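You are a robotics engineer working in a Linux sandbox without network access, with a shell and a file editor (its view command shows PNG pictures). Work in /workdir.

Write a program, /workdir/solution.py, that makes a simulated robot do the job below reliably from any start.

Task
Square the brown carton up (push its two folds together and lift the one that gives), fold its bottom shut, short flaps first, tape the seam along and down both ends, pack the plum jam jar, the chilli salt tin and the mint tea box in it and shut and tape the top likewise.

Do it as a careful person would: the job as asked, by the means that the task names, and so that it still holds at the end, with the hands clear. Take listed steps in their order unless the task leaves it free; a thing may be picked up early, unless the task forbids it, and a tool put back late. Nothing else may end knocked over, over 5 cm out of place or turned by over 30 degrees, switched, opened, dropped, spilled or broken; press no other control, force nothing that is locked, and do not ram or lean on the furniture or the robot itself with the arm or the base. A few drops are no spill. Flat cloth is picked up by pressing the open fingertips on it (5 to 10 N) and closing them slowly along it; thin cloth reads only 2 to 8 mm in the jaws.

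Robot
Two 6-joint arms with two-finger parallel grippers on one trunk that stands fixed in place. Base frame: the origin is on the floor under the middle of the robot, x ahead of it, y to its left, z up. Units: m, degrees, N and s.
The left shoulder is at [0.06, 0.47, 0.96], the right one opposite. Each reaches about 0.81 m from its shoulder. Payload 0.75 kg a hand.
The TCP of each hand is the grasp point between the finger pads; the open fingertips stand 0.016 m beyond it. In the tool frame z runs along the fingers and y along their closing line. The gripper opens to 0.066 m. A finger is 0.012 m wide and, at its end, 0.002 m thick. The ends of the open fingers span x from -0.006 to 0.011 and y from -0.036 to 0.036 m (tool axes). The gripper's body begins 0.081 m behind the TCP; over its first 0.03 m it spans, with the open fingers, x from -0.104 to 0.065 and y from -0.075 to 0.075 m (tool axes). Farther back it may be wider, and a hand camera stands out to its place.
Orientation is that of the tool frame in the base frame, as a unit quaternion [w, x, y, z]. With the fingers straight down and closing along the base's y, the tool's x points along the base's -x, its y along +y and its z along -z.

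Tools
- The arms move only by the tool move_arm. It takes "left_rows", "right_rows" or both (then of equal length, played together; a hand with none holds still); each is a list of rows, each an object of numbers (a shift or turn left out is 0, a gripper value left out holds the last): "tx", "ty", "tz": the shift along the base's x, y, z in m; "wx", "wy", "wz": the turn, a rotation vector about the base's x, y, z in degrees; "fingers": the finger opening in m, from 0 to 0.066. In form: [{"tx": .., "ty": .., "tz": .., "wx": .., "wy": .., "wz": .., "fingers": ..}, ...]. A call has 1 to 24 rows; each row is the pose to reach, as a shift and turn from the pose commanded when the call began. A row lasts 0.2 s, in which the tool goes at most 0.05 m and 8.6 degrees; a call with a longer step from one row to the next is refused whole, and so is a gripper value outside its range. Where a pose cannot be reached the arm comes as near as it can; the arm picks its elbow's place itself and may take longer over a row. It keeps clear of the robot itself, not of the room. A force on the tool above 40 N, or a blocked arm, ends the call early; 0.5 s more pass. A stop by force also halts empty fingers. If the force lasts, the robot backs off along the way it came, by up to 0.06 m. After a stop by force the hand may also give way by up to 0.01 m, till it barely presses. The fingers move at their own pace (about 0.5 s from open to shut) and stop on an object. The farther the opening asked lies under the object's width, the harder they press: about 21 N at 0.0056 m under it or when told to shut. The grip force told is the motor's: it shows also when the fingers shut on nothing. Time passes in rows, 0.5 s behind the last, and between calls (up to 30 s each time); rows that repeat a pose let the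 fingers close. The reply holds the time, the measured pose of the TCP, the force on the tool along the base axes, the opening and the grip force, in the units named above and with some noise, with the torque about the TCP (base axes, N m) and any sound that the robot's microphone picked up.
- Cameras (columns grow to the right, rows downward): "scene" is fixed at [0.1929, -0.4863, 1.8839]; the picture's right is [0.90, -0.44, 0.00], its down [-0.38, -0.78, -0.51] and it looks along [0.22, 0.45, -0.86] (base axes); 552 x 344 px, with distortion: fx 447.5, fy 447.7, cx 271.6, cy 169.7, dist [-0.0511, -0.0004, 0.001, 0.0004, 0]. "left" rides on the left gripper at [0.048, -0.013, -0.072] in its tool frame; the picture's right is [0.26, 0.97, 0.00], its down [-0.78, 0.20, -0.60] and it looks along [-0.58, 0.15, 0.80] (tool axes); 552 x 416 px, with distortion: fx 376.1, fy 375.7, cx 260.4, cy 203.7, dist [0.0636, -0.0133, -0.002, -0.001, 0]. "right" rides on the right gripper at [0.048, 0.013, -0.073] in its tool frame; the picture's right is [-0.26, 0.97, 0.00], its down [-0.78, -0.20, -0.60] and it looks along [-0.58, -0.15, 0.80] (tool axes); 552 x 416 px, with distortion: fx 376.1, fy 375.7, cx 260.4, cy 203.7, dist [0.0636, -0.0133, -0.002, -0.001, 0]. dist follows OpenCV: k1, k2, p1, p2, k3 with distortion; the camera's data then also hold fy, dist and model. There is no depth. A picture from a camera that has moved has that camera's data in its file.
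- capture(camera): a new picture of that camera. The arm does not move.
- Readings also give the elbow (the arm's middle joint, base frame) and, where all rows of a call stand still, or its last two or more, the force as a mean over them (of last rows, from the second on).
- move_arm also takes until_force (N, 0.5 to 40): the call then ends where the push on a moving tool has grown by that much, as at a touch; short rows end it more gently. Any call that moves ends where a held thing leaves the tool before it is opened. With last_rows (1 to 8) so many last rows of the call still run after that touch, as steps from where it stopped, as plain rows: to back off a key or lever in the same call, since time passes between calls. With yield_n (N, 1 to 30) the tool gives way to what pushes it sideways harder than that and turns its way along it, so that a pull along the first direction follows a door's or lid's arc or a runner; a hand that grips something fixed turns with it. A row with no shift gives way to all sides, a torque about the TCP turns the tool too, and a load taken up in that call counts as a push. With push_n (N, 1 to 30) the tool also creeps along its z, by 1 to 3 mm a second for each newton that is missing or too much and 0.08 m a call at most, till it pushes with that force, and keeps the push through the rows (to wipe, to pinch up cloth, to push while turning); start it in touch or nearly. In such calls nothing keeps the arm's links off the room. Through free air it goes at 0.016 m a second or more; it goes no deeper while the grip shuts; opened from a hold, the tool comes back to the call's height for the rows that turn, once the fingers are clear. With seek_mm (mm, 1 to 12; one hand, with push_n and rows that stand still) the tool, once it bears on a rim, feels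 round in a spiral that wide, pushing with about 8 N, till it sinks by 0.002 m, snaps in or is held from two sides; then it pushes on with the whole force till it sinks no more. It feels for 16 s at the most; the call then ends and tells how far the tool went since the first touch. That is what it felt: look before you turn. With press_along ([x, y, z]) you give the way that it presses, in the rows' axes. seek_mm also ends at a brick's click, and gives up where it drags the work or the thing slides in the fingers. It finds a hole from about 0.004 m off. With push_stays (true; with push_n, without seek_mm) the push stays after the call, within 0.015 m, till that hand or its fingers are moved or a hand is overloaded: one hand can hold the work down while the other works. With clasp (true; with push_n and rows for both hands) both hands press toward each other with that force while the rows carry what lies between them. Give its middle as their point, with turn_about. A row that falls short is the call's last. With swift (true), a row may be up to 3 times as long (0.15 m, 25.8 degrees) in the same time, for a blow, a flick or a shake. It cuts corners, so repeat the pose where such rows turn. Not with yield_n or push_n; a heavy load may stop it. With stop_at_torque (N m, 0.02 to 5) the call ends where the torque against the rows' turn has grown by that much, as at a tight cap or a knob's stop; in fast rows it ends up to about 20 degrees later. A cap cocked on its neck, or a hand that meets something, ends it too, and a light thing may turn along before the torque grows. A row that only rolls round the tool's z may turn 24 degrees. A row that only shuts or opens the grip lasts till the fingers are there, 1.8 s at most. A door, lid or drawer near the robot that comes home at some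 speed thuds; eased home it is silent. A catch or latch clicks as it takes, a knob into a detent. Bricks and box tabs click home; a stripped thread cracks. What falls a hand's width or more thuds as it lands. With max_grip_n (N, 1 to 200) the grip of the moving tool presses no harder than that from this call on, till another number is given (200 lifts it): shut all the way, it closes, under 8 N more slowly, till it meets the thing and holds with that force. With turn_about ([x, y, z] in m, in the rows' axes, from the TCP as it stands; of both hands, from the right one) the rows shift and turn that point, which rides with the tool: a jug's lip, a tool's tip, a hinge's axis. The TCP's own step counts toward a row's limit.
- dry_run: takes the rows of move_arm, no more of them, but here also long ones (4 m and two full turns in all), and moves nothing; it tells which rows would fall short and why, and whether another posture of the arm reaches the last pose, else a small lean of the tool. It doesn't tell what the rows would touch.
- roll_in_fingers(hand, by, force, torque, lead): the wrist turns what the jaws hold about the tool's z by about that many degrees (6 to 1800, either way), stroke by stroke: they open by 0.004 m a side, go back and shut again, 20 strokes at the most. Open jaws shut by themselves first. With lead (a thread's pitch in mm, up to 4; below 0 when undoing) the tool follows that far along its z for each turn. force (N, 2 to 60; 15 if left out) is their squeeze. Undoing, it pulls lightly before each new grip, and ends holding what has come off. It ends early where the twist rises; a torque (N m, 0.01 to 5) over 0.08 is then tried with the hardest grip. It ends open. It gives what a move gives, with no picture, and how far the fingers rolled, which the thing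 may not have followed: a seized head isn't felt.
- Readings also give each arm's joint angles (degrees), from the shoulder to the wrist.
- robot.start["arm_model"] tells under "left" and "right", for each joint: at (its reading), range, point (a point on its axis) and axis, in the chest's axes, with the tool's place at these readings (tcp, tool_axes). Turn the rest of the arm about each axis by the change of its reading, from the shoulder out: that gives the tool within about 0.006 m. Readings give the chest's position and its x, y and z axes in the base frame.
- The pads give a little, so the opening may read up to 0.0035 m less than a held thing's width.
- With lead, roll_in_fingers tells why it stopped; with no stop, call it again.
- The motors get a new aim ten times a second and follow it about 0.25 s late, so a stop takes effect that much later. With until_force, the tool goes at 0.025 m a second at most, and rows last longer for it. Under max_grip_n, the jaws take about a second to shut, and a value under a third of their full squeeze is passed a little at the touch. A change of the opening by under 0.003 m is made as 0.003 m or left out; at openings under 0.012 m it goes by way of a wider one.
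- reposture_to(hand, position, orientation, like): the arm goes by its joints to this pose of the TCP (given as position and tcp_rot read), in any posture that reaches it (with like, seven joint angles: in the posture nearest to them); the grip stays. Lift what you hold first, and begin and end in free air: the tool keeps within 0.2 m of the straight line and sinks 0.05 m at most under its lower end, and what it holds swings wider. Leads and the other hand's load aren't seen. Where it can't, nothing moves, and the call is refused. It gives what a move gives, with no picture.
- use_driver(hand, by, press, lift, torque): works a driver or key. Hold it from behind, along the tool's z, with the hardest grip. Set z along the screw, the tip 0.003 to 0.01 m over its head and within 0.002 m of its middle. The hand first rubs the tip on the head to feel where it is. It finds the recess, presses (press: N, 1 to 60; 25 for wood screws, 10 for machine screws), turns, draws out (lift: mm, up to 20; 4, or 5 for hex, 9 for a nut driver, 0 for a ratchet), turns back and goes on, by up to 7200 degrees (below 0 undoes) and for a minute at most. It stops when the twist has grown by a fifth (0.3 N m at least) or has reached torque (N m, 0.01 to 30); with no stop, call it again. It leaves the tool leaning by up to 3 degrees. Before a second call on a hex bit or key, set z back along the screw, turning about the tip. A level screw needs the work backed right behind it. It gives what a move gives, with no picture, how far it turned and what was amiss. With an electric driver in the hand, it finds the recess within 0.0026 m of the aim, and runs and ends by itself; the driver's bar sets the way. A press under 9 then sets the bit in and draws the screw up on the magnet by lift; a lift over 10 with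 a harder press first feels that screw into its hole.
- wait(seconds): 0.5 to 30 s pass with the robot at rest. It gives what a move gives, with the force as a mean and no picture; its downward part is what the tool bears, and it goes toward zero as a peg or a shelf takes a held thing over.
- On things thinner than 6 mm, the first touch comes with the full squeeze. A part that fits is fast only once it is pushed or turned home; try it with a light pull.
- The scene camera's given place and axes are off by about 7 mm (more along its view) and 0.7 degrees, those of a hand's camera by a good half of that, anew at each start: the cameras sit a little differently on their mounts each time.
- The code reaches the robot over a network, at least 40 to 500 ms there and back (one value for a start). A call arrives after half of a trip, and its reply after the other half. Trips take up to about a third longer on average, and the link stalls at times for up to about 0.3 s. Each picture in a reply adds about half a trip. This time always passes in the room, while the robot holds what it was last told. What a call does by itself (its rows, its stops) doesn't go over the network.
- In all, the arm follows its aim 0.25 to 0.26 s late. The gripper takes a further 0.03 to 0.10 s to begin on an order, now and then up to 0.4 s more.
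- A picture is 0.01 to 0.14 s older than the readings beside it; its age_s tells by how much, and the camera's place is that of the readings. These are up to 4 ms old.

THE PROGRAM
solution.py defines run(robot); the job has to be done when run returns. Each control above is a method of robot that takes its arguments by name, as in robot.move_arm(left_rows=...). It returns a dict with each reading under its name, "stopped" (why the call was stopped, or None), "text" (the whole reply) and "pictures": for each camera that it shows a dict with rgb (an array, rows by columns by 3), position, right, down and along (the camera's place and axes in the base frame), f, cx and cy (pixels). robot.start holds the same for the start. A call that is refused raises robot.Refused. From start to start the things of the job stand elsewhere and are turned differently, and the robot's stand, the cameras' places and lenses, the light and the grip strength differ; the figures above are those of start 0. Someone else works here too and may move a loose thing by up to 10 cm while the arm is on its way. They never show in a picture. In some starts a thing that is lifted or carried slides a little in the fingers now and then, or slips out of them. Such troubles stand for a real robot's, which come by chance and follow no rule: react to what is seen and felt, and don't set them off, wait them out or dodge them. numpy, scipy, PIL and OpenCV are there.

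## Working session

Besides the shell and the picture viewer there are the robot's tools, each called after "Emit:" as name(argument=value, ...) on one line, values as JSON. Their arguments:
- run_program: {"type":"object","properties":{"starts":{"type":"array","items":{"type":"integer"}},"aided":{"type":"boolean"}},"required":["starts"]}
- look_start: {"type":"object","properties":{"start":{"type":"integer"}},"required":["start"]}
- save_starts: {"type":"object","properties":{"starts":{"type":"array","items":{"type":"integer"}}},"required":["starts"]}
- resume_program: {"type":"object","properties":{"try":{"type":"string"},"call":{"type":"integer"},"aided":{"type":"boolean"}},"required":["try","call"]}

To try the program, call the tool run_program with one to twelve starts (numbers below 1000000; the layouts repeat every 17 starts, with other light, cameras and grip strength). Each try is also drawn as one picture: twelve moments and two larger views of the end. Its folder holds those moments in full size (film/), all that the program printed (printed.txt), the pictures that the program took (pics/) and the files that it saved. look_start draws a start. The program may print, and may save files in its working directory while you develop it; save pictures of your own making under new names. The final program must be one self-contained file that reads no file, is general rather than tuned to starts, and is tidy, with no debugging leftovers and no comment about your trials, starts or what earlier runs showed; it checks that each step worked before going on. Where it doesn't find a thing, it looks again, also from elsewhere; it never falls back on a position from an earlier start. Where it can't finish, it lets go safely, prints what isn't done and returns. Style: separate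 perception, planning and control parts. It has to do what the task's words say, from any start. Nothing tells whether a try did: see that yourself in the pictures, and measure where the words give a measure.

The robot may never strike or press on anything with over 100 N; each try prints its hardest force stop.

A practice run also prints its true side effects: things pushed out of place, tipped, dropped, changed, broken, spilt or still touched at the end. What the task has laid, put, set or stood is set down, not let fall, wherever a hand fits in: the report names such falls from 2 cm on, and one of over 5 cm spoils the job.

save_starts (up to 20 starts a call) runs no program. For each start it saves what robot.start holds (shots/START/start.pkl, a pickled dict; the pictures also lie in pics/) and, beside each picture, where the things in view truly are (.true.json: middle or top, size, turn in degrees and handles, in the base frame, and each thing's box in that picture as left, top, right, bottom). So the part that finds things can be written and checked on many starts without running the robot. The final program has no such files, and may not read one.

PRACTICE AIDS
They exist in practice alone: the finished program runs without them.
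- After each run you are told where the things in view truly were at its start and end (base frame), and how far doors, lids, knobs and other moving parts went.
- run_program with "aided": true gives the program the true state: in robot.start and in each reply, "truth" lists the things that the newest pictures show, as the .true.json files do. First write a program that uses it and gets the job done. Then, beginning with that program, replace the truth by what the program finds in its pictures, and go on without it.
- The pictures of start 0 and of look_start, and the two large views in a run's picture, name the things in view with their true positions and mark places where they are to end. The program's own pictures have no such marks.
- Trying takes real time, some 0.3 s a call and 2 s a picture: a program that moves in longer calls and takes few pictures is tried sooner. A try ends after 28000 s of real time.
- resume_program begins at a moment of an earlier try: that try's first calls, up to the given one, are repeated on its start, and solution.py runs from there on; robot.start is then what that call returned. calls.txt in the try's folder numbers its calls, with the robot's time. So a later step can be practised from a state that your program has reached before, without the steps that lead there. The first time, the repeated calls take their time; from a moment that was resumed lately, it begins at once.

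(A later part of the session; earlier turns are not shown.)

```bash
cd /workdir; cat dev/lib.py dev/rec.py dev/mock2.py dev/collect.py dev/m0.py; cat dev/mk.sh
```

```text
import glob,pickle,json,os,sys,time
for f in sorted(glob.glob('/workdir/src/[a-f]_*.py')): exec(compile(open(f).read(),f,'exec'))
np.set_printoptions(precision=3,suppress=True,linewidth=200)
def truths(n):
    T={}
    for f in glob.glob(f'/workdir/shots/{n}/pics/*.true.json'):
        t=json.load(open(f)); T.update({a['name']:a for a in (t if isinstance(t,list) else t['things'])})
    return T
def true_flat(T):
    for k,d in (('back wall',-.075),('left wall',.105),('right wall',-.105)):
        w=T.get('brown carton '+k)
        if w:
            yaw=heading(-vec(*w['axis'])); return Flat(vec(*w['centre'][:2],TABLE)-rz(yaw)@vec(0,d,0),yaw)
def true_gun(T):
    g=T.get('red tape gun')
    if g: return Gun(vec(*g['centre'])+rz(g['yaw'])@vec(.1415,-.0505,0),g['yaw'])
def true_items(T):
    return {i.name:Standing(vec(*T[i.name]['centre'][:2],T[i.name]['foot_top_z'][1]),wrap(T[i.name]['yaw'],90),i) for i in ITEMS if i.name in T}
def save(ims,cols=3,scale=1.,out='/workdir/tmp/m.png'):
    ims=[cv2.resize(np.ascontiguousarray(i),None,fx=scale,fy=scale,interpolation=cv2.INTER_CUBIC if scale>1 else cv2.INTER_AREA) for i in ims]
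    h=max(i.shape[0] for i in ims); w=max(i.shape[1] for i in ims); W=np.zeros((h*((len(ims)+cols-1)//cols),w*min(cols,len(ims)),3),'u1')
    for k,i in enumerate(ims): W[k//cols*h:k//cols*h+i.shape[0],k%cols*w:k%cols*w+i.shape[1]]=i if i.ndim==3 else i[...,None]
    cv2.imwrite(out,W[...,::-1])
def start(n): return pickle.load(open(f'/workdir/shots/{n}/start.pkl','rb'))
def load(run):
    L=pickle.load(open(glob.glob(f'/workdir/runs/{run}*/log.pkl')[0],'rb'))
    for v in L: v['picture']['rgb']=cv2.imdecode(v.pop('jpg'),1); v['T']={t['name']:t for t in v['truth'] or []}
    return L
ERR0={LEFT:np.zeros(12),RIGHT:np.zeros(12),'scene':np.zeros(6)}
def mkview(v,E=ERR0):
    r=v['reply']; q={h:np.delete(r[h+'_joint angles'],2) for h in SIDE}
    parts=[p for h in SIDE for p in arm_parts(h,q[h]+E[h][6:],r[h+'_gripper_width'])]
    w=View(v['camera'],v['picture'],q.get(v['camera']),E[v['camera']],parts); w.rgb=v['picture']['rgb']; return w
def draw(w,edges=None,boxes=(),k=1,col=(0,255,0)):
    im=cv2.resize(w.rgb,None,fx=k,fy=k,interpolation=cv2.INTER_CUBIC); m=cv2.resize(w.free,None,fx=k,fy=k)<.5; im[m]=im[m]*.7+vec(0,0,70)
    if edges is not None:
        for u in w.camera.project(edges.points[w.sees(edges.points,boxes)]): cv2.circle(im,tuple(np.round((u+.5)*k-.5).astype(int)),1,col,-1)
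    return im if w.name=='scene' else im[::-1,::-1]


# ---- development harness ----
import pickle, traceback, glob, os, time
np.set_printoptions(precision=4, suppress=True, linewidth=200)
class Rec:
    def __init__(s, robot):
        s.r = robot; s.start = robot.start; s.Refused = robot.Refused; s.log = []; s.truth = {}; s.fresh = {}; s.calls = 0; s.last = robot.start; s.see(robot.start); s.extra = lambda: None
    def see(s, r):
        if r.get('truth'):
            s.fresh = {t['name']: t for t in r['truth']}; s.truth.update(s.fresh)
    def __getattr__(s, name):
        def call(**k):
            r = getattr(s.r, name)(**k); s.calls += 1; s.see(r)
            if name == 'capture':
                p = r['pictures'][k['camera']]
                s.log.append(dict(camera=k['camera'], picture={a: b for a, b in p.items() if a != 'rgb'}, jpg=cv2.imencode('.png', p['rgb'])[1], reply={a: b for a, b in s.last.items() if a != 'pictures'}, truth=r.get('truth'), extra=s.extra()))
            else:
                s.last = r
                odd = [l[:170] for l in r['text'].split('\n') if not l.startswith(('left_', 'right_', 'chest', 't:', 'left joints', 'right joints', 'stops so', 'heard: rip'))]
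                if odd: print('   !', r['t'], odd)
            return r
        return call
    def save(s): pickle.dump(s.log, open('log.pkl', 'wb'))
class Mock:
    class Refused(Exception): pass
    def __init__(s,n):
        s.start=start(n); s.start['truth']=list(truths(n).values()); s.r=dict(s.start)
        s.q={h:np.delete(s.r[h+'_joint angles'],2) for h in SIDE}; s.cmd={h:forward(h,s.q[h]+sag(h,s.q[h])) for h in SIDE}; s.w={h:OPEN for h in SIDE}
    def rep(s,dt):
        s.r=dict(s.r,t=s.r['t']+dt,stopped=None,text='t:')
        for h in SIDE:
            q=s.q[h]-sag(h,s.q[h]); s.r[h+'_joint angles']=list(np.insert(q,2,0)); s.r[h+'_gripper_width']=s.w[h]
        return s.r
    def move_arm(s,**k):
        for h in SIDE:
            o=s.cmd[h]
            for r in k.get(h+'_rows') or []:
                c=Pose(o.p+vec(r['tx'],r['ty'],r['tz']),from_rotvec([r['wx'],r['wy'],r['wz']])@o.R,0); assert 0<=r['fingers']<=.066
                assert np.linalg.norm(c.p-s.cmd[h].p)<.05 and np.linalg.norm(to_rotvec(c.R@s.cmd[h].R.T))<8.6
                s.cmd[h]=c; q=nearest_posture(h,c,s.q[h]); s.w[h]=r['fingers']
                if np.abs(q-s.q[h]).max()>20: print('MOCK: jump',h,s.q[h].round(),q.round())
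                s.q[h]=q
        n=len(k.get('left_rows') or k.get('right_rows')); assert n<=24
        return s.rep(.2*n+.6)
    def reposture_to(s,hand,position,orientation,like):
        w,x,y,z=orientation; s.cmd[hand]=Pose(vec(*position),Rotation.from_quat([x,y,z,w]).as_matrix(),0); s.q[hand]=nearest_posture(hand,s.cmd[hand],np.delete(like,2))
        return s.rep(2)
    def wait(s,seconds): return s.rep(seconds)
    def capture(s,camera): s.rep(.3); return {'pictures':{camera:s.start['pictures'][camera]},'truth':s.r.get('truth')}
def run(robot):
    robot = Rec(robot)
    try:
        a = Arms(robot); low = [Box(vec(.5, 0, .78), np.eye(3), vec(.3, .6, .04)), BACK_OF_TABLE]
        a.travel({h: PARKED for h in SIDE}, low)
        for h in SIDE: a.reposture(h, PARKED)
        robot.capture(camera='scene'); T = robot.truth
        for k, d in (('back wall', -.075), ('left wall', .105), ('right wall', -.105)):
            w = T.get('brown carton ' + k)
            if w: yaw = heading(-vec(*w['axis'])); flat = Flat(vec(*w['centre'][:2], TABLE) - rz(yaw) @ vec(0, d, 0), yaw)
        for h in SIDE:
            for q in calibration_postures(h, flat):
                a.travel({h: q}, low); robot.capture(camera=h)
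            a.travel({h: ASIDE}, low)
        robot.capture(camera='scene')
        if 'red tape gun' in T:
            g = T['red tape gun']; A = rz(max(g['yaw'], heading(vec(*g['handles'][0]) - shoulder(LEFT)) + 18)); R = A @ ry(-25) @ DOWN @ rz(180); p = vec(*g['handles'][0]) + A @ vec(.04, 0, 0)
            a.travel({LEFT: looking(LEFT, vec(*g['centre']), A @ ry(-5) @ DOWN @ rz(180), .3)}, low); robot.capture(camera=LEFT)
            a.travel({LEFT: Pose(p + .1 * Z, R, OPEN)}, low); robot.capture(camera=LEFT)
        for i in ITEMS:
            if i.name in T:
                t = T[i.name]; a.travel({RIGHT: Pose(vec(*t['centre'][:2], t['foot_top_z'][1] + .07), rz(wrap(t['yaw'], 90)) @ ry(-10) @ DOWN, OPEN)}, low); robot.capture(camera=RIGHT)
        robot.capture(camera='scene')
        print('t', a.reply['t'])
    except Exception: print(traceback.format_exc()[-150:])
    robot.save()
exec(open('/workdir/dev/lib.py').read()); exec(open('/workdir/dev/mock2.py').read()); exec(open('/workdir/dev/rec.py').read()); exec(open('/workdir/dev/collect.py').read())
os.chdir('/workdir/tmp/mock')
for n in range(17): t=time.time(); print(n,end=' '); run(Mock(n)); print('   %.1f'%(time.time()-t))
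#!/bin/bash
cd /workdir; cat dev/kin.py dev/bot.py - > solution.py
```

```bash
cd /workdir; ls runs; for r in 032 037; do echo "=== $r"; f=$(ls -d runs/${r}_*|head -1); sed -n '/^@guarded/,$p' $f/solution.py; done
```

```text
002_start1
003_start0
004_start0
005_start3
006_start3
007_start3
008_start3
009_start3
010_start3
011_start9
012_start9
013_start9
014_start9
015_start9
016_start9
017_start9
018_start9
019_start9
020_start9
021_start9
022_start9
023_start9
024_start9
025_start9
026_start9
027_start9
028_start9
029_start9
030_start9
031_start9
032_start9
033_start9
034_start9
035_start9
036_start9
037_start9
038_start9
039_start9
040_start9
041_start9
042_start9
043_start9
044_start9
045_start9
046_start9
047_start9
048_start9
049_start9
050_start9
051_start9
052_start9
053_start9
054_start9
055_start9
056_start9
057_start9
058_start9
059_start9
060_start9
061_start9
062_start102
062_start105
062_start109
062_start110
062_start113
062_start117
=== 032
@guarded
def run(robot,S):
    b=S['b']=Bot(robot,DQ9); b.obst=things(b)
    X=.4145; RL=Rx(-20)@DOWN; RR=Rx(15)@DOWN
    b.go2((V(X,.15,.86),RL,0),(V(X,-.13,.86),RR,0))
    P=lambda x,z,y=0:((tip(V(x,.13+y,z),RL),RL,0),(tip(V(x,-.11+y,z),RR),RR,0))
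    b.go2(*P(X,.765)); b.settle(L,R); F={L:V(0,0,-4),R:V(0,0,-4)}
    b.go2(*P(X,.751),speed=.005,F=F); b.go2(*P(X+.06,.751,-.02),speed=.008,F=F); b.go2(*P(X+.06,.80)); b.cap()
    c=b.truth['brown carton']; print(b.carton()); A=Rz(c['yaw']+90); O=V(max(c['centre'][0],.465),c['centre'][1],0); W=lambda x,y,z:O+A@V(x,y,z)
    RL=A@Ry(-45)@frame([0,0,-1],x=[0,1,0]); xe=-.1195; yr=-.257; yp=.01
    def hook(p,t=18): RR=A@Rx(t)@DOWN; return (p-RR@V(0,-.025,.016),RR,.05)
    b.go2((tip(W(xe-.008,yp,.80),RL),RL,0),hook(W(-.04,yr-.01,.80)))
    b.go2((tip(W(xe-.008,yp,.765),RL),RL,0),hook(W(-.04,yr-.01,.765))); b.settle(L,R)
    b.go2((tip(W(xe-.008,yp,.7475),RL),RL,0),hook(W(-.04,yr-.01,.7415)),speed=.006)
    b.by(L,A@V(.010,0,0),speed=.004)
    b.by(L,V(0,0,-.002),F={L:V(0,0,-7)}); b.show('pin',L,c=1)
    def arc(a,h=0):
        c,s=np.cos(np.radians(a)),np.sin(np.radians(a)); t=np.interp(a,[45,100],[18,45]); m=np.radians(min(t-5,90-a)); d=np.interp(a,[30,80],[.0105,.02])
        return hook(W(-.04,-.105-.152*c-.002*s+d*np.sin(m),.747+.152*s-d*np.cos(m)+h),t)
    def push(a): return {R:A@(V(-.3,1,0)+V(0,0,-.6)*min(a/60,1))*np.interp(a,[8,30,60],[5,3,2])}
    b.go(R,*arc(2),speed=.004,F=push(0)); b.show('under',L,R,c=0)
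    a=2
    for top in (8,15,30,60,90):
        b.path({R:[arc(k) for k in np.linspace(a,top,4)[1:]]},speed=.006,F=push(top)); a=top
        b.cap(); b.show('a%d'%a,L,R,c=0)
    b.path({R:[arc(k) for k in np.linspace(90,135,8)[1:]]},speed=.01,F={R:V(0,1,-3)}); b.wait(13); b.cap(); b.show('over',L,R,c=0)
    b.by(L,V(0,0,.005)); b.by(L,V(-.018,0,.002),speed=.006); b.by(L,V(-.012,0,.07)); b.cap(); b.show("off",c=0)
    b.path({R:[arc(k) for k in np.linspace(135,78,8)[1:]]},speed=.012); b.by(R,V(0,-.02,.04)); b.cap(); b.show('rel',R,c=0)
=== 037
@guarded
def run(robot,S):
    b=S['b']=Bot(robot,DQ9,'032_start9')
    T=b.truth; c=V(.474,.0655,.819); A=Rz(-2); b.obst=panels(c,A)+things(b); b.f={L:0,R:.05}
    b.go2((V(.29,.14,.89),None,0),(V(.34,-.10,.95),None,.05)); b.go2((V(.29,.178,.88),Ry(-60)@DOWN,.05),(V(.30,-.06,.9),Ry(-50)@DOWN,.05))
    run2(b,[pinch(c,0,.05,A,back=.04)]); b.settle(L,R)
    run2(b,[pinch(c,0,.05,A)],speed=.015); run2(b,[pinch(c,0,0,A)]); b.obst=things(b)
    c1=V(c[0]-.02,.04,.88); c2=V(.34,0,.88)
    run2(b,[pinch(c1,0,0,A)],speed=.02)
    run2(b,[pinch(c1+(c2-c1)*k,90*k,0,A) for k in np.linspace(0,1,10)[1:]])
    c2[2]=.8635; run2(b,[pinch(c2,90,0,A)],speed=.01); ph={L:-100,R:-80}; run2(b,[pinch(c2,90,.03,A),pinch(c2,90,.03,A,phi=ph)]); run2(b,[pinch(c2,90,0,A,phi=ph)]); c3=V(.36,.03,.873)
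    run2(b,[pinch(c2+.01*Z,90,0,A,phi=ph),pinch(c3,90,0,Rz(-50),phi=ph)][:1]+[pinch(c2+.01*Z+(c3-c2-.01*Z)*k,90,0,Rz(-2-48*k),phi=ph) for k in np.linspace(0,1,7)[1:]]); A=Rz(-50); c2=c3
    c2[2]=.8625; c=c2
    run2(b,[pinch(c2,90,0,A,phi=ph)],speed=.01); b.obst=[p for p in panels(c,A@Ry(90)) if p[3] not in('lb','rb')]+things(b); c[2]=.864
    run2(b,[pinch(c2,90,.04,A,phi=ph)],speed=.01); b.cap(); b.show('free',c=1); print(cpose(b).get('left wall'),cpose(b).get('right wall'))
    W=lambda *a:c+A@V(*a)
    def sf(a,r=.05,off=.002):
        o={}
        for h in SIDE:
            s=SIDE[h]; Rr=A@Rx(-s*np.interp(a,[0,90,120,170],[25,18,14,0]))@Ry(-6)@DOWN; o[h]=(tip(fpt(W(.008,s*.107,.0445),A@V(0,s,0),a,np.interp(a,[110,150],[r,.035]),off),Rr),Rr,0)
        return o
    run2(b,[pinch(c2,90,.04,A,up=.03,phi=ph)])
    run2(b,[sf(0,.09,.025),sf(0,.05,.012)]); b.settle(L,R)
    run2(b,[sf(k) for k in np.linspace(0,170,12)[1:]],speed=.02); b.wait(6); b.cap(); print(flaps(b))
    run2(b,[sf(k) for k in np.linspace(170,70,6)[1:]],speed=.02); b.cap(); print(flaps(b),'|',flaps(b,'top'),b.carton())
    def lf(a,r=.062,off=.005):
        o={}
        for h in SIDE:
            s=SIDE[h]; out=A@V(-s,0,0); Rr=A@Ry(-s*np.interp(a,[0,90],[30,35]))@DOWN
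            o[h]=(tip(fpt(c+out*.077+V(0,0,.0485),out,a,r,off),Rr),Rr,0)
        return o
    b.go2((W(0,.08,.14),None,0),(W(0,-.08,.14),None,0))
    run2(b,[lf(0,.10,.03)]); run2(b,[lf(0,.062,.012)]); b.settle(L,R); b.obst=things(b)
    run2(b,[lf(k) for k in np.linspace(0,90,8)[1:]],speed=.012,F={L:-3*Z,R:-3*Z}); b.wait(8); b.cap(); b.show('long',L,R); print(flaps(b),'|',flaps(b,'top'),b.carton())
    run2(b,[lf(k) for k in np.linspace(90,30,4)[1:]],speed=.012); b.cap(); print(flaps(b),'|',flaps(b,'top'),b.carton()); print(cpose(b))
```

```bash
cd /workdir; for r in 042 044 045 052 054 057 059 060 061; do echo "=== $r"; f=$(ls -d runs/${r}_*|head -1); sed -n '/^@guarded/,$p' $f/solution.py; done
```

```text
=== 042
@guarded
def run(robot,S):
    b=S['b']=Bot(robot,DQ9,'037_start9'); b.f={L:0,R:0}
    c=V(.357,.027,.9145); A=Rz(-47.3); W=lambda *a:c+A@V(*a); s=A[:,1]
    b.obst=panels(c-.0505*Z,A@Ry(90),fl=dict(lb=90,rb=90,fb=53,bb=50))+things(b)
    RH=A@Ry(62)@DOWN; bar=lambda n,l,z,f=.04:(W(n,l,z)-RH@V(-.003,0,.016),RH,f)
    b.go2((b.goal(L)[0]+A@V(-.06,0,.05),None,0),(b.goal(R)[0]+A@V(.05,0,.05),None,0))
    b.go(L,V(.30,.33,1.0),DOWN); b.obst=b.obst[:12]; pickgun(b,False); inhand(b); b.cap(L)
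    b.go(R,*bar(-.025,.03,.07)); b.settle(R); b.obst=panels(c-.0505*Z,A@Ry(90),fl=dict(lb=90,rb=90,fb=90,bb=90))
    b.go(R,*bar(-.02,.03,0),speed=.01,F={R:-9*Z})
    def G(pts,**k): gunpath(b,[(W(0,l,z),lam) for l,z,lam in pts],s,**k)
    def tell(t): b.cap(); print(t,b.last['t'],gunstate(b,c,A),flaps(b),b.truth['brown carton']['centre'])
    b.by(L,V(-.04,0,.12)); jgo(b,L,*GT(W(-.05,-.15,.06),gunR(s,0))); G([(-.15,.02,0),(-.14,-.045,0)]); b.settle(L); inhand(b); b.cap(L); tell('before')
    for f in (3,5,7,9,12): G([(-.1205,-.045,0)],speed=.005,F={L:f*s}); tell('wall%d'%f)
    G([(-.1205,-.005,0)],speed=.008,F={L:12*s}); tell('edge')
=== 044
@guarded
def run(robot,S):
    b=S['b']=Bot(robot,DQ9,'042_start9'); b.f={L:0,R:.04}
    c=V(.3725,.0315,.9145); A=Rz(-45); W=lambda *a:c+A@V(*a); s=A[:,1]
    RH=A@Ry(62)@DOWN; bar=lambda n,l,z,f=.04:(W(n,l,z)-RH@V(-.003,0,.016),RH,f)
    b.obst=panels(c-.0505*Z,A@Ry(90),fl=dict(lb=90,rb=90,fb=90,bb=90))
    def G(pts,**k): gunpath(b,[(W(0,l,z),lam) for l,z,lam in pts],s,**k)
    def tell(t): b.cap(); print(t,b.last['t'],gunstate(b,c,A),flaps(b),b.truth['brown carton']['centre'])
    G([(-.1205,.012,0)],speed=.005,F={L:3*s}); tell('corner')
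    G([(-.115,.022,0),(-.100,.022,0)],speed=.005); tell('over')
    G([(-.100,.012,0)],speed=.005,F={L:-8*Z}); tell('down')
    G([(-.08,.012,0)],speed=.006,F={L:-10*Z}); tell('top')
    G([(-.045,.012,0)],speed=.006,F={L:-10*Z}); tell('top')
    b.by(R,V(0,0,.01)); b.by(R,V(0,-.03,.05),speed=.012); tell('free')
    b.by(R,V(.0,-.14,0)); b.cap(R)
    G([(.0,.012,8)],speed=.008,F={L:-10*Z}); tell('top')
    G([(.05,.012,20)],speed=.008,F={L:-10*Z}); tell('top')
    G([(.095,.012,35)],speed=.008,F={L:-10*Z}); tell('top')
    b.go(R,*bar(-.02,-.05,.05)); b.cap(R); b.go(R,*bar(-.02,-.05,0),speed=.01,F={R:-12*Z}); tell('hold')
    G([(.105,.012,40)],speed=.005,F={L:-10*Z}); tell('end')
    G([(.11,.016,45)],speed=.005); G([(.127,.012,52),(.127,-.008,60)],speed=.005,turn=3); tell('over')
    G([(.1205,-.008,60)],speed=.005,F={L:-7*s}); tell('press')
    G([(.1205,-.05,60)],speed=.008,F={L:-7*s}); tell('wall')
    for l in (.15,.18,.21):
        G([(l,-.05,60)],speed=.008); tell('away')
=== 045
@guarded
def run(robot,S):
    b=S['b']=Bot(robot,DQ9,'044_start9'); b.f={L:0,R:.04}
    c=V(.3725,.0315,.9145); A=Rz(-45); W=lambda *a:c+A@V(*a); s=A[:,1]
    b.obst=panels(c-.0505*Z,A@Ry(90),fl=dict(lb=90,rb=90,fb=90,bb=90))
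    def G(pts,**k): gunpath(b,[(W(0,l,z),lam) for l,z,lam in pts],s,**k)
    def tell(t): b.cap(); print(t,b.last['t'],gunstate(b,c,A),'read',rollerread(b,c,A),b.truth['brown carton']['centre'])
    G([(.128,.012,45)],speed=.005,F={L:-8*Z}); tell('end')
    G([(.138,.004,52),(.138,-.010,62)],speed=.005,turn=3); tell('over'); b.settle(L); tell('settled')
    G([(.1205,-.010,62)],speed=.005,F={L:-5*s}); tell('press')
    G([(.1205,-.052,62)],speed=.006,F={L:-5*s}); tell('wall')
    G([(.15,-.052,62)],speed=.008)
    for k in range(1,6): G([(.15+k*.01,-.052+k*.018,62-4*k)],speed=.008); tell('away')
    b.obst=[]; b.by(L,V(-.04,.04,.04))
    b.by(R,V(0,0,.05)); b.by(R,V(0,-.15,0),f=.066)
    putgun(b,(.456,.35,.769),0)
    b.place(L,*view(L,W(0,.107,-.02),V(-.25,-.6,-.65),.25)); b.cap(L)
    b.place(R,*view(R,W(0,-.107,-.01),V(.35,.7,-.6),.24)); b.cap(R)
=== 052
@guarded
def run(robot,S):
    b=S['b']=Bot(robot,DQ9,'045_start9'); b.f={L:.066,R:.066}
    c=V(.3715,.031,.864); A=Rz(-45); shut=dict(lb=90,rb=90,fb=90,bb=90); pv=(48,-20,270)
    b.obst=panels(c,A@Ry(90),fl=shut)+things(b)
    def tell(t): b.cap(); T=cpose(b); print(t,[(np.round(b.tipp(h),3),int((A.T@b.force(h))[1]),T.get(h+' wall')) for h in SIDE],b.carton()[-32:],b.q[L].round())
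    F=lambda A,n=6:{h:-n*SIDE[h]*A[:,1] for h in SIDE}
    c=c-.014*Z
    o=over(c+.13*Z,A,0,30,.03,pv); b.place(L,*o[L][:2]); b.place(R,*o[R][:2],True)
    run2(b,[o,over(c,A,0,30,.016,pv)]); b.settle(L,R)
    run2(b,[over(c,A,0,30,.001,pv)],speed=.006,F=F(A)); b.obst=things(b); c=V(.355,.04,.85)
    run2(b,[over(c,A,0,30,.001,pv)],speed=.006,F=F(A)); tell('moved')
    Q=flipseq(c,pv,y1=-28,cm=V(.365,.03,0),ce=V(.372,.04,0))[2:]
    for k,(o,s) in enumerate(Q):
        run2(b,[o],speed=.01,turn=5,F=F(s[1]) if s[4]<.002 else {})
        if k in (1,5,9,10,11,14): tell(str(s[2:4]))
        if k==1 and type(robot).__name__!='Mock' and b.truth['brown carton']['centre'][2]<.872: return
    print(cpose(b),flaps(b,'top'))
=== 054
@guarded
def run(robot,S):
    b=S['b']=Bot(robot,DQ9,'052_start9'); b.f={L:.066,R:0}
    c=V(.3805,.0345,.7905); A=Rz(-41.5); shut=dict(lt=90,rt=90,ft=90,bt=90); W=lambda *a:c+A@V(*a)
    b.obst=panels(c,A@Ry(90),fl=shut)+things(b)
    b.go2((b.goal(L)[0]+V(-.03,.03,.05),None,0),(b.goal(R)[0]+V(0,0,.05),None,0))
    splay(b,c,A); b.go2((V(.30,.30,1.02),DOWN,.066),(V(.33,-.15,1.0),Ry(-15)@DOWN,.066)); c,A=cnow(b,c,A)
    b.obst=panels(c,A@Ry(90),fl=shut|dict(lb=-20,rb=-20,fb=-20,bb=-20))
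    pack(b,c,A,'plum jam jar',.064,25,15); c,A=cnow(b,c,A)
    pack(b,c,A,'mint tea box',-.058,-3,8); c,A=cnow(b,c,A)
    pack(b,c,A,'chilli salt tin',.002,12,12); print(flaps(b,'top')); b.cap(R)
=== 057
@guarded
def run(robot,S):
    b=S['b']=Bot(robot,DQ9,'054_start9'); b.f={L:.066,R:0.066}
    c=V(.371,.044,.7905); A=Rz(-42); shut=dict(lt=90,rt=90,ft=90,bt=90)
    b.obst=panels(c,A@Ry(90),fl=shut|dict(lb=-24,rb=-24,fb=-22,bb=-22))
    closeU(b,c,A,-25,'top',10)
=== 059
@guarded
def run(robot,S):
    b=S['b']=Bot(robot,DQ9,'057_start9'); b.f={L:0,R:0}; b.bias={h:np.zeros(6) for h in SIDE}
    c=V(.378,.035,.841); A=Rz(-40); W=lambda *a:c+A@V(*a); s=A[:,1]; n=A[:,0]; shut=dict(lt=90,rt=90,ft=90,bt=90)
    def tell0(t): b.cap(); print(t,flaps(b,'top'),b.carton()[:36],[(A.T@b.force(h)).round() for h in SIDE],[(A.T@(b.tipp(h)-c)*1e3).round() for h in SIDE])
    b.obst=panels(c-.0505*Z,A@Ry(90),fl=shut|dict(lb=90,rb=90,fb=90,bb=-24))
    def lf(a,r=.06,off=.005,t=35,up=0,f=0):
        Rr=A@Rz(-12)@Ry(t)@DOWN; return (tip(fpt(W(.077,-.012,up-.002),n,a,r,off),Rr),Rr,f)
    RH=A@Rz(-12)@Ry(62)@DOWN; bar=lambda n,l,z,f=0:(W(n,l,z)-RH@V(-.003,0,.016),RH,f)
    b.go(R,*lf(-25,.06,.035,30,.06)); b.go(R,*lf(-25,.055,.035,35)); b.settle(R); b.obst=[]
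    b.path({R:[lf(a,.06,t=np.interp(a,[0,60],[35,55])) for a in np.linspace(-25,60,7)]},speed=.012); tell0('60')
    b.go(R,*bar(-.004,-.012,.034),speed=.008); b.go(R,*bar(-.018,-.012,.0),speed=.008,F={R:-8*Z}); tell0('bar')
    b.by(L,.012*Z); b.by(L,A@V(-.06,0,.07)); b.go(R,*bar(-.018,-.012,.0),F={R:-13*Z})
    b.go(L,V(.30,.33,1.0),DOWN); pickgun(b,False); inhand(b); c,A=cnow(b,c,A); c[2]=.841; s=A[:,1]; print(c,logR(A)); b.at[L]=INR.T@-INP
    b.obst=panels(c-.0505*Z,A@Ry(90),fl=shut|dict(lb=90,rb=90,fb=90,bb=90))
    def G(pts,**k): gunpath(b,[(W(0,l,z),lam) for l,z,lam in pts],s,**k)
    def tell(t): b.cap(); print(t,b.last['t'],gunstate(b,c,A),'read',rollerread(b,c,A),flaps(b,'top'),b.truth['brown carton']['centre'][:2])
    b.by(L,V(-.04,0,.12)); jgo(b,L,*GT(W(-.08,-.15,.07),gunR(s,0))); G([(-.16,.02,0),(-.14,-.05,0)]); b.settle(L); inhand(b); b.at[L]=INR.T@-INP; tell('before')
    G([(-.1205,-.05,0)],speed=.005,F={L:5*s}); tell('wall')
    G([(-.1205,-.008,0)],speed=.006,F={L:5*s+1*Z}); tell('edge')
    G([(-.123,.006,0)],speed=.005,F={L:2*s+1*Z}); G([(-.116,.0125,0),(-.104,.0115,0)],speed=.005,F={L:1*s-4*Z}); tell('corner')
    G([(-.095,.0115,0)],speed=.007,F={L:1*s-8*Z}); tell('top')
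    b.by(R,V(0,0,.01)); b.by(R,A@V(.05,0,.04),speed=.012); b.by(R,A@V(.03,-.04,.01))
    G([(.085,.0115,22)],speed=.008,F={L:1*s-8*Z}); tell('top')
    RB=A@Rx(33)@Ry(15)@DOWN; back=lambda g,z=-.025:(tip(W(0,-.109-g,z),RB),RB,0)
    b.go(R,W(.09,-.12,.07),A@Rx(18)@Ry(35)@DOWN,0); b.go(R,*back(.025,.04)); b.cap(R); b.go(R,*back(.014)); b.settle(R); b.go(R,*back(0.002),speed=.006)
    G([(.098,.0115,42)],speed=.005,turn=4,F={L:1*s-7*Z}); tell('end')
    G([(.117,.008,50)],speed=.005,turn=4,F={L:-3*Z})
    b.path({L:[GT(W(0,.1205,-.004),gunR(s,56))],R:[back(0)]},speed=.005,turn=4,F={L:-1*Z-3*s,R:3*s}); tell('over')
    b.path({L:[GT(W(0,.1205,z),gunR(s,56)) for z in (-.015,-.055)],R:[back(0)]*2},speed=.006,F={L:-1*Z-6*s,R:6*s}); tell('wall')
    b.obst=[]
    for lam in (45,36,28,20,12):
        G([(.1205,-.058,lam)],turn=3,F={L:-3*s}); tell('cut%d'%lam)
        if 'snap' in b.log[-2]['text']: break
    b.path({L:[GT(W(0,.15,-.06),gunR(s,30))],R:[back(.02)]},speed=.008); tell('away')
    G([(.17,.03,30)],speed=.012); tell('up')
=== 060
@guarded
def run(robot,S):
    global INP,INR
    b=S['b']=Bot(robot,DQ9,'059_start9'); b.f={L:0,R:0}
    INP=V(-.1991,.0316,-.0052); INR=Ry(-51.3)@DOWN@Rz(180); b.at[L]=INR.T@-INP
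    c=V(.376,.0325,.841); A=Rz(-39.5); W=lambda *a:c+A@V(*a); s=A[:,1]; n=A[:,0]
    def G(pts,**k): gunpath(b,[(W(0,l,z),lam) for l,z,lam in pts],s,**k)
    def tell(t): b.cap(); print(t,gunstate(b,c,A),'read',rollerread(b,c,A),flaps(b,'top')[:9],b.truth['brown carton']['centre'][:2])
    G([(-.1205,.002,0)],speed=.005,F={L:3*s+2*Z}); G([(-.1205,.021,0)],speed=.005,F={L:2*Z}); G([(-.098,.019,0)],speed=.005,F={L:2*s}); tell('corner')
    G([(-.095,.0115,0),(-.088,.0115,0)],speed=.005,F={L:2*s-8*Z}); tell('top')
    if type(robot).__name__!='Mock' and rollerread(b,c,A)[1]<-104: return
    b.by(R,V(0,0,.01)); b.by(R,A@V(.05,0,.04),speed=.012); b.by(R,A@V(.03,-.04,.01))
    G([(0,.0115,10)],speed=.008,F={L:2*s-8*Z}); tell('top'); G([(.08,.0115,22)],speed=.008,F={L:2*s-8*Z}); tell('top')
    RB=A@Rx(33)@Ry(15)@DOWN; back=lambda g,z=-.025:(tip(W(0,-.109-g,z),RB),RB,0)
    b.go(R,W(.09,-.12,.07),A@Rx(18)@Ry(35)@DOWN,0); b.go(R,*back(.025,.04)); b.go(R,*back(.014)); b.settle(R); b.go(R,*back(0.002),speed=.006)
    G([(.1,.0115,42)],speed=.005,turn=4,F={L:2*s-7*Z}); tell('end')
    G([(.112,.0115,48)],speed=.005,turn=4,F={L:2*s-5*Z}); G([(.123,.004,52)],speed=.005,turn=4,F={L:2*s-3*Z}); tell('corner')
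    b.path({L:[GT(W(0,.1215,-.012),gunR(s,56))],R:[back(0)]},speed=.005,turn=4,F={L:-3*Z,R:1*s}); tell('over')
    b.path({L:[GT(W(0,.1205,-.014),gunR(s,56))],R:[back(0)]},speed=.005,F={L:-2*Z-6*s,R:6*s})
    b.path({L:[GT(W(0,.1205,-.055),gunR(s,56))],R:[back(0)]},speed=.006,F={L:-2*Z-6*s,R:6*s}); tell('wall')
    for lam in (45,36,28,20,12):
        G([(.1205,-.058,lam)],turn=3,F={L:-3*s}); tell('cut%d'%lam)
        if 'snap' in b.log[-2]['text']: break
    b.path({L:[GT(W(0,.15,-.06),gunR(s,30))],R:[back(.02)]},speed=.008); tell('away')
    G([(.17,.03,30)],speed=.012); tell('up')
=== 061
@guarded
def run(robot,S):
    global INP,INR
    b=S['b']=Bot(robot,DQ9,'060_start9'); b.f={L:0,R:0}
    c=V(.3805,.037,.841); A=Rz(-40); W=lambda *a:c+A@V(*a); s=A[:,1]; n=A[:,0]
    b.cap(L); inhand(b); b.by(L,V(-.04,.04,.04)); b.by(R,V(0,-.02,.1)); b.by(R,V(0,-.15,0.02),f=.066)
    putgun(b,(.456,.35,.769),0)
    b.place(L,*view(L,W(0,.107,-.03),V(-.35,-.65,-.55),.22)); b.cap(L)
    b.place(R,*view(R,W(0,-.107,-.01),V(.35,.7,-.6),.24)); b.cap(R)
```

```bash
cd /workdir; for r in 032 037 042 052 054 057 059 060; do echo "=== $r"; f=$(ls -d runs/${r}_*|head -1); cut -c1-200 $f/printed.txt | head -30; done
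```

```text
=== 032
C[0.47, 0.053, 0.742] yaw -90.0 tilt 0 wall [2.0]
pin t=24 | l tip[0.351 0.063 0.744] e[-1  0 -1] F[-2  2  8] C[0.474, 0.052, 0.742] yaw -91.0 tilt 0 wall [2.0] bb:0 bt:0 fb:-0 ft:0 lb:0 lt:0
under t=26 | l tip[0.352 0.063 0.744] e[-1  0 -1] F[-2  2  9] | r tip[ 0.427 -0.177  0.75 ] e[-3  1  1] F[-3 -6  3] C[0.475, 0.053, 0.742] yaw -91.0 tilt 0 wall [2.0]
a8 t=28 | l tip[0.352 0.063 0.744] e[-1  0 -1] F[-3  3  8] | r tip[ 0.427 -0.176  0.764] e[-2  1 -1] F[ 1 -3 -2] C[0.475, 0.053, 0.742] yaw -91.0 tilt 0 wall [7.3]
a15 t=30 | l tip[0.352 0.063 0.744] e[-1  0 -1] F[-3  3 10] | r tip[ 0.428 -0.173  0.782] e[-2  0 -2] F[ 0 -3 -3] C[0.475, 0.053, 0.742] yaw -91.0 tilt 0 wall [14.2]
a30 t=34 | l tip[0.352 0.063 0.744] e[ 0  0 -1] F[-3  3  9] | r tip[ 0.428 -0.16   0.818] e[-1 -1 -2] F[ 1 -3 -3] C[0.475, 0.054, 0.742] yaw -91.0 tilt 0 wall [28.8]
a60 t=38 | l tip[0.353 0.064 0.744] e[ 0  1 -1] F[-3  3  9] | r tip[ 0.431 -0.104  0.875] e[ 1 -2  1] F[ 1 -2 -1] C[0.476, 0.055, 0.742] yaw -90.0 tilt 0 wall [59.7]
a90 t=42 | l tip[0.353 0.064 0.744] e[ 0  1 -1] F[-2  2 10] | r tip[ 0.431 -0.036  0.895] e[ 1 -2  0] F[-2 -3  0] C[0.476, 0.055, 0.742] yaw -90.0 tilt 0 wall [89.7]
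over t=61 | l tip[0.353 0.064 0.744] e[ 1  1 -1] F[-1  2  9] | r tip[0.432 0.054 0.854] e[ 2 -4 -3] F[-3 -4  2] C[0.476, 0.055, 0.742] yaw -90.0 tilt 0 wall [135.0]
off t=66 C[0.475, 0.057, 0.742] yaw -91.0 tilt 0 wall [135.0]
rel t=72 | r tip[ 0.429 -0.081  0.93 ] e[-1  0  0] F[ 3  2 -2] C[0.474, 0.062, 0.742] yaw -92.0 tilt 0 wall [92.5]
=== 037
free t=104 C[0.311, 0.09, 0.864] yaw -140.0 tilt 90 wall [90.5] bb:0 bt:0 fb:0 ft:1 lb:0 lt:0 rb:1 rt:0
[0.443, 0.099, 0.864] [0.278, -0.037, 0.864]
b:0 f:0 l:147 r:154
b:0 f:0 l:88 r:93 | b:1 f:0 r:0 C[0.31, 0.087, 0.864] yaw -140.0 tilt 90 wall [89.7]
long t=142 | l tip[0.347 0.041 0.92 ] e[-3  0  2] F[-3  2  8] | r tip[0.39  0.005 0.919] e[ 20 -13   2] F[ 3 -3  6] 
b:86 f:90 l:90 r:93 | b:-2 f:4 r:0 C[0.309, 0.083, 0.864] yaw -137.0 tilt 90 wall [87.8]
b:50 f:53 l:90 r:93 | b:-1 f:2 r:0 C[0.307, 0.086, 0.864] yaw -137.0 tilt 90 wall [87.4]
{'inside': None, 'front bottom flap': [0.328, 0.064, 0.935], 'back bottom flap': [0.387, -0.009, 0.937], 'left bottom flap': [0.406, 0.076, 0.908], 'right bottom flap': [0.308, -0.02, 0.906], 'back wa
=== 042
inhand [-0.1979  0.0362 -0.0063] rel 51.6 yaw 0.7
inhand [-0.1992  0.0313 -0.0047] rel 51.0 yaw 0.0
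before 196.7 roller [-146.  -46.] n 1/1 lean 0 F [ 1. -1. -2.] w 21.8 b:87 f:90 l:90 r:92 [0.311, 0.084, 0.864]
wall3 200.6 roller [-120.  -44.] n 2/1 lean 0 F [ 6. -5. -2.] w 21.8 b:87 f:90 l:90 r:92 [0.311, 0.084, 0.864]
wall5 202.4 roller [-121.  -44.] n 3/1 lean 1 F [ 5. -7. -2.] w 22.0 b:87 f:90 l:90 r:92 [0.311, 0.084, 0.864]
wall7 204.2 roller [-119.  -44.] n 3/2 lean 2 F [ 5. -6. -4.] w 22.1 b:87 f:90 l:90 r:92 [0.311, 0.084, 0.864]
   ! 205.9 ['heard: rip']
wall9 205.9 roller [-119.  -46.] n 6/4 lean 4 F [ 5. -7. -2.] w 22.9 b:87 f:90 l:90 r:92 [0.311, 0.084, 0.864]
wall12 207.9 roller [-110.  -46.] n 10/8 lean 5 F [ 7. -8. -2.] w 23.2 b:87 f:90 l:90 r:92 [0.319, 0.088, 0.864]
   ! 210.5 ['heard: rip']
edge 210.5 roller [-105.    1.] n 11/7 lean 4 F [-5. -2. -4.] w 23.2 b:87 f:90 l:90 r:92 [0.32, 0.088, 0.864]
=== 052
moved [(array([0.438, 0.122, 0.85 ]), 8, [0.426, 0.122, 0.865]), (array([ 0.277, -0.039,  0.851]), -9, [0.282, -0.036, 0.864])] ] yaw -132.0 tilt 90 wall [87.5] [23. 55. 60. 54. 95. 58.]
(0, 10) [(array([0.434, 0.12 , 0.873]), 8, [0.425, 0.122, 0.889]), (array([ 0.275, -0.039,  0.874]), -5, [0.28, -0.036, 0.887])] ] yaw -132.0 tilt 90 wall [87.5] [ 21.  62.  55.  70. 106.  58.]
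(90, 0) [(array([0.419, 0.128, 0.899]), 4, [0.405, 0.13, 0.888]), (array([ 0.312, -0.069,  0.899]), -5, [0.306, -0.059, 0.898])] 6] yaw -118.0 tilt 3 wall [87.5] [ 18.  50.  85.  83.  97. -45.]
(180, -6) [(array([0.419, 0.129, 0.849]), 6, [0.428, 0.118, 0.834]), (array([ 0.314, -0.069,  0.849]), -5, [0.321, -0.067, 0.834])] ] yaw -120.0 tilt 90 wall [87.5] [  19.   53.   83.   79.   92. -137
(180, -10) [(array([0.444, 0.126, 0.825]), 2, [0.453, 0.114, 0.809]), (array([ 0.301, -0.046,  0.825]), -8, [0.309, -0.044, 0.81])] ] yaw -132.0 tilt 90 wall [87.5] [  19.   66.   57.   70.  101. -127
(180, -12) [(array([0.445, 0.126, 0.807]), 4, [0.453, 0.113, 0.792]), (array([ 0.301, -0.045,  0.807]), -6, [0.309, -0.044, 0.792])] ] yaw -133.0 tilt 90 wall [87.5] [  19.   68.   56.   68.  100. -12
(180, -30) [(array([0.464, 0.15 , 0.937]), -1, [0.453, 0.113, 0.79]), (array([ 0.279, -0.073,  0.939]), 0, [0.308, -0.044, 0.79])] ] yaw -133.0 tilt 90 wall [87.5] [  18.   48.   56.   55.  101. -113.
{'inside': None, 'left top flap': [0.453, 0.113, 0.872], 'right top flap': [0.309, -0.044, 0.872], 'left wall': [0.453, 0.113, 0.79], 'right wall': [0.308, -0.044, 0.79], 'back top flap': [0.322, 0.08
=== 054
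b:0 f:1 l:-53 r:-51 C[0.438, -0.021, 0.79] yaw -134.0 tilt 90 wall [87.5]
b:-46 f:-50 l:-25 r:-24 C[0.43, -0.006, 0.79] yaw -132.0 tilt 90 wall [87.5]
b:-21 f:-24 l:-25 r:-24 C[0.43, -0.006, 0.79] yaw -132.0 tilt 90 wall [87.5]
plum jam jar w 0.0515 g 13.9 [ 0.7  1.4 -3.8]
  down t=432 | r tip[0.418 0.096 0.785] e[-1 -1  0] F[ 0 -2  1] 
   [  1.  64. -12.] [0.747, 0.809] 0 C[0.43, -0.006, 0.79] yaw -132.0 tilt 90 wall [87.5]
mint tea box w 0.0509 g 6.8 [ 0.6  0.6 -1.9]
  down t=466 | r tip[ 0.331 -0.001  0.786] e[ 0 -2 -2] F[-2 -1  1] 
   [  4. -58. -10.] [0.747, 0.813] 0 C[0.43, -0.006, 0.79] yaw -132.0 tilt 90 wall [87.5]
chilli salt tin w 0.0493 g 12.7 [ 0.1  0.5 -2.2]
  down t=500 | r tip[0.374 0.046 0.769] e[ 0 -2 -2] F[-1  0  1] 
   [  3.   1. -20.] [0.744, 0.796] 0 C[0.43, -0.006, 0.79] yaw -132.0 tilt 90 wall [87.5]
b:-21 f:-24 l:-25 r:-24
=== 057
down b:-21 f:-24 l:105 r:100 C[0.43, -0.006, 0.79] yaw -132.0 til [array([-1., -2.,  4.]), array([-1., -1.,  4.])] [array([12., 52., 39.]), array([  9., -24.,  44.])]
U b:-21 f:-24 l:110 r:102 C[0.43, -0.006, 0.79] yaw -132.0 til [array([ 4., -1.,  2.]), array([-0.,  2., 10.])] [array([-5., 62., 37.]), array([23., 10., 20.])]
left off b:-21 f:-24 l:110 r:102 C[0.43, -0.006, 0.79] yaw -132.0 til [array([ 1.,  0., -2.]), array([-1.,  2.,  8.])] [array([ -5., 135., 139.]), array([23., 10., 20.])]
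long30 b:26 f:-24 l:110 r:102 C[0.43, -0.006, 0.79] yaw -132.0 til [array([-7.,  0.,  2.]), array([-0.,  1.,  7.])] [array([-56.,  15., 102.]), array([23., 10., 20.])]
long75 b:66 f:-24 l:110 r:102 C[0.43, -0.006, 0.79] yaw -132.0 til [array([-4., -1.,  9.]), array([-1.,  2.,  6.])] [array([-38.,  19.,  71.]), array([23., 10., 20.])]
right off b:90 f:-24 l:90 r:90 C[0.437, -0.014, 0.79] yaw -130.0 ti [array([-8.,  3., 13.]), array([-1.,  5.,  0.])] [array([-24.,  12.,  55.]), array([ 77., -33., 142.])]
both b:90 f:80 l:90 r:90 C[0.438, -0.014, 0.79] yaw -129.0 ti [array([-9.,  2., 12.]), array([  8., -13.,  24.])] [array([-23.,  12.,  55.]), array([-11., -11.,  51.])]
released b:65 f:48 l:89 r:89 C[0.438, -0.014, 0.79] yaw -129.0 ti [array([ 3.,  0., -1.]), array([-2., -2.,  0.])] [array([-52.,  11., 101.]), array([ -3., -12.,  82.])]
=== 059
60 b:90 f:42 l:90 r:90 C[0.438, -0.014, 0.79] yaw -129.0 ti [array([-7.,  4., 10.]), array([ 4., -2.,  7.])] [array([-34.,  14.,   4.]), array([ 41., -10.,  42.])]
bar b:90 f:89 l:90 r:90 C[0.438, -0.015, 0.79] yaw -129.0 ti [array([-7.,  2., 10.]), array([ 5., -5., 13.])] [array([-33.,  15.,   4.]), array([ -7., -14.,   1.])]
inhand [-0.1983  0.0365 -0.0066] rel 51.6 yaw 0.2
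[0.376  0.0325 0.841 ] [  0.       0.     -39.4968]
inhand [-0.1991  0.0316 -0.0052] rel 51.3 yaw 0.1
before 618.6 roller [-145.  -50.] n 1/1 lean 0 F [ 6. -4. -5.] w 21.8 read [   1. -145.  -49.] b:90 f:89 l:90 r:90 [0.438, -0.014]
   ! 621.8 ['heard: rip']
wall 621.8 roller [-122.  -48.] n 1/1 lean 2 F [ 5. -8. -3.] w 23.0 read [   5. -104.  -44.] b:90 f:89 l:90 r:90 [0.438, -0.014]
edge 624.8 roller [-121.  -10.] n 1/1 lean 3 F [ 0. -4. -7.] w 23.0 read [   4. -101.   -4.] b:90 f:89 l:90 r:90 [0.438, -0.014]
   ! 627.0 ['heard: rip']
corner 628.9 roller [-117.    4.] n -6/-5 lean 1 F [ 5. -6. -3.] w 21.8 read [  -7. -114.    7.] b:90 f:89 l:90 r:90 [0.438, -0.014]
   ! 630.9 ['heard: rip']
top 630.9 roller [-116.    2.] n -10/-7 lean 2 F [ 5. -7.  0.] w 22.0 read [ -13. -113.    6.] b:90 f:89 l:90 r:90 [0.438, -0.014]
top 644.9 roller [86. -5.] n -7/-3 lean 21 F [-5. -3. -5.] w 22.0 read [-12.  92.  -4.] b:90 f:89 l:90 r:90 [0.568, 0.137]
end 658.2 roller [101.  -6.] n -6/-2 lean 40 F [-4. -4. -4.] w 22.0 read [-10. 107.  -6.] b:90 f:89 r:90 [0.578, 0.147]
over 664.2 roller [99. 10.] n 3/5 lean 59 F [-3. -2. -3.] w 21.8 read [  1. 103.  12.] b:90 f:89 l:90 r:90 [0.578, 0.147]
   ! 667.6 ['heard: snap']
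wall 667.6 roller [ 82. -21.] n 6/8 lean 62 F [-0. -0.  3.] w 21.8 read [  4.  86. -20.] b:90 f:89 r:90 [0.578, 0.147]
cut45 670.0 roller [ 82. -31.] n 6/7 lean 51 F [ 3.  0. -2.] w 22.0 read [  7.  90. -32.] b:90 f:89 r:90 [0.578, 0.147]
cut36 672.4 roller [ 81. -38.] n 5/5 lean 43 F [ 4.  2. -4.] w 22.0 read [  6.  90. -39.] b:90 f:89 r:90 [0.578, 0.147]
cut28 674.5 roller [ 86. -47.] n 4/3 lean 33 F [ 5. -0. -4.] w 22.0 read [  3.  91. -44.] b:90 f:89 r:90 [0.578, 0.147]
cut20 676.7 roller [ 89. -54.] n 2/3 lean 25 F [ 6.  2. -6.] w 21.8 read [  1.  94. -51.] b:90 f:89 r:90 [0.578, 0.147]
cut12 678.9 roller [ 93. -57.] n 1/1 lean 16 F [ 4.  1. -5.] w 21.8 read [ -0.  95. -53.] b:90 f:89 l:90 r:90 [0.578, 0.147]
away 682.9 roller [132. -53.] n 3/3 lean 32 F [-4. -4. -3.] w 21.8 read [  4. 136. -51.] b:90 f:89 r:90 [0.61, 0.187]
up 686.2 roller [158.  33.] n 2/1 lean 32 F [ 2. -1. -6.] w 21.8 read [  2. 163.  35.] b:90 f:89 r:90 [0.61, 0.187]
=== 060
corner roller [-86.  11.] n 5/2 lean -1 F [ 6. -4. -2.] w 21.8 read [  6. -82.  22.] b:90 f:89 [0.438, -0.014]
   ! 633.1 ['heard: rip']
top roller [-80.  10.] n 1/-4 lean -1 F [ 4. -4.  6.] w 21.8 read [  0. -83.  20.] b:90 f:90 [0.438, -0.014]
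   ! 642.8 ['heard: rip, rip, rip']
top roller [ 9. 11.] n 1/-4 lean 8 F [ 3. -2.  7.] w 21.8 read [ 2. 10. 21.] b:90 f:90 [0.438, -0.014]
   ! 647.6 ['heard: rip, rip, rip']
top roller [77. 11.] n 2/-1 lean 23 F [-2. -2.  8.] w 22.1 read [ 3. 90. 17.] b:90 f:90 [0.438, -0.014]
   ! 659.3 ['heard: rip']
end roller [92. 11.] n 0/-1 lean 45 F [-3. -3.  3.] w 22.7 read [  0. 114.   9.] b:90 f:90 [0.438, -0.014]
corner roller [128. -11.] n 1/-1 lean 49 F [-4. -3. -3.] w 22.0 read [ -1. 136.  -3.] b:90 f:90 [0.438, -0.013]
over roller [123. -21.] n 3/-1 lean 53 F [-0. -0. -3.] w 22.0 read [  2. 130. -12.] b:90 f:90 [0.439, -0.012]
   ! 669.1 ['heard: rip']
   ! 671.5 ['heard: rip, snap, rip']
wall roller [127. -68.] n 1/0 lean 50 F [ 1.  6. -2.] w 23.9 read [  3. 117. -41.] b:90 f:90 [0.44, -0.011]
   ! 673.9 ['heard: snap']
cut45 roller [130. -67.] n 4/2 lean 40 F [ 4.  5. -6.] w 23.9 read [  7. 115. -42.] b:90 f:90 [0.441, -0.01]
away roller [165. -72.] n 3/2 lean 24 F [ 5.  1. -6.] w 23.9 read [  5. 145. -53.] b:90 f:90 [0.441, -0.01]
up roller [172.  20.] n 5/-2 lean 26 F [-0.  1. -6.] w 22.9 read [  3. 163.  36.] b:90 f:90 [0.441, -0.01]
```

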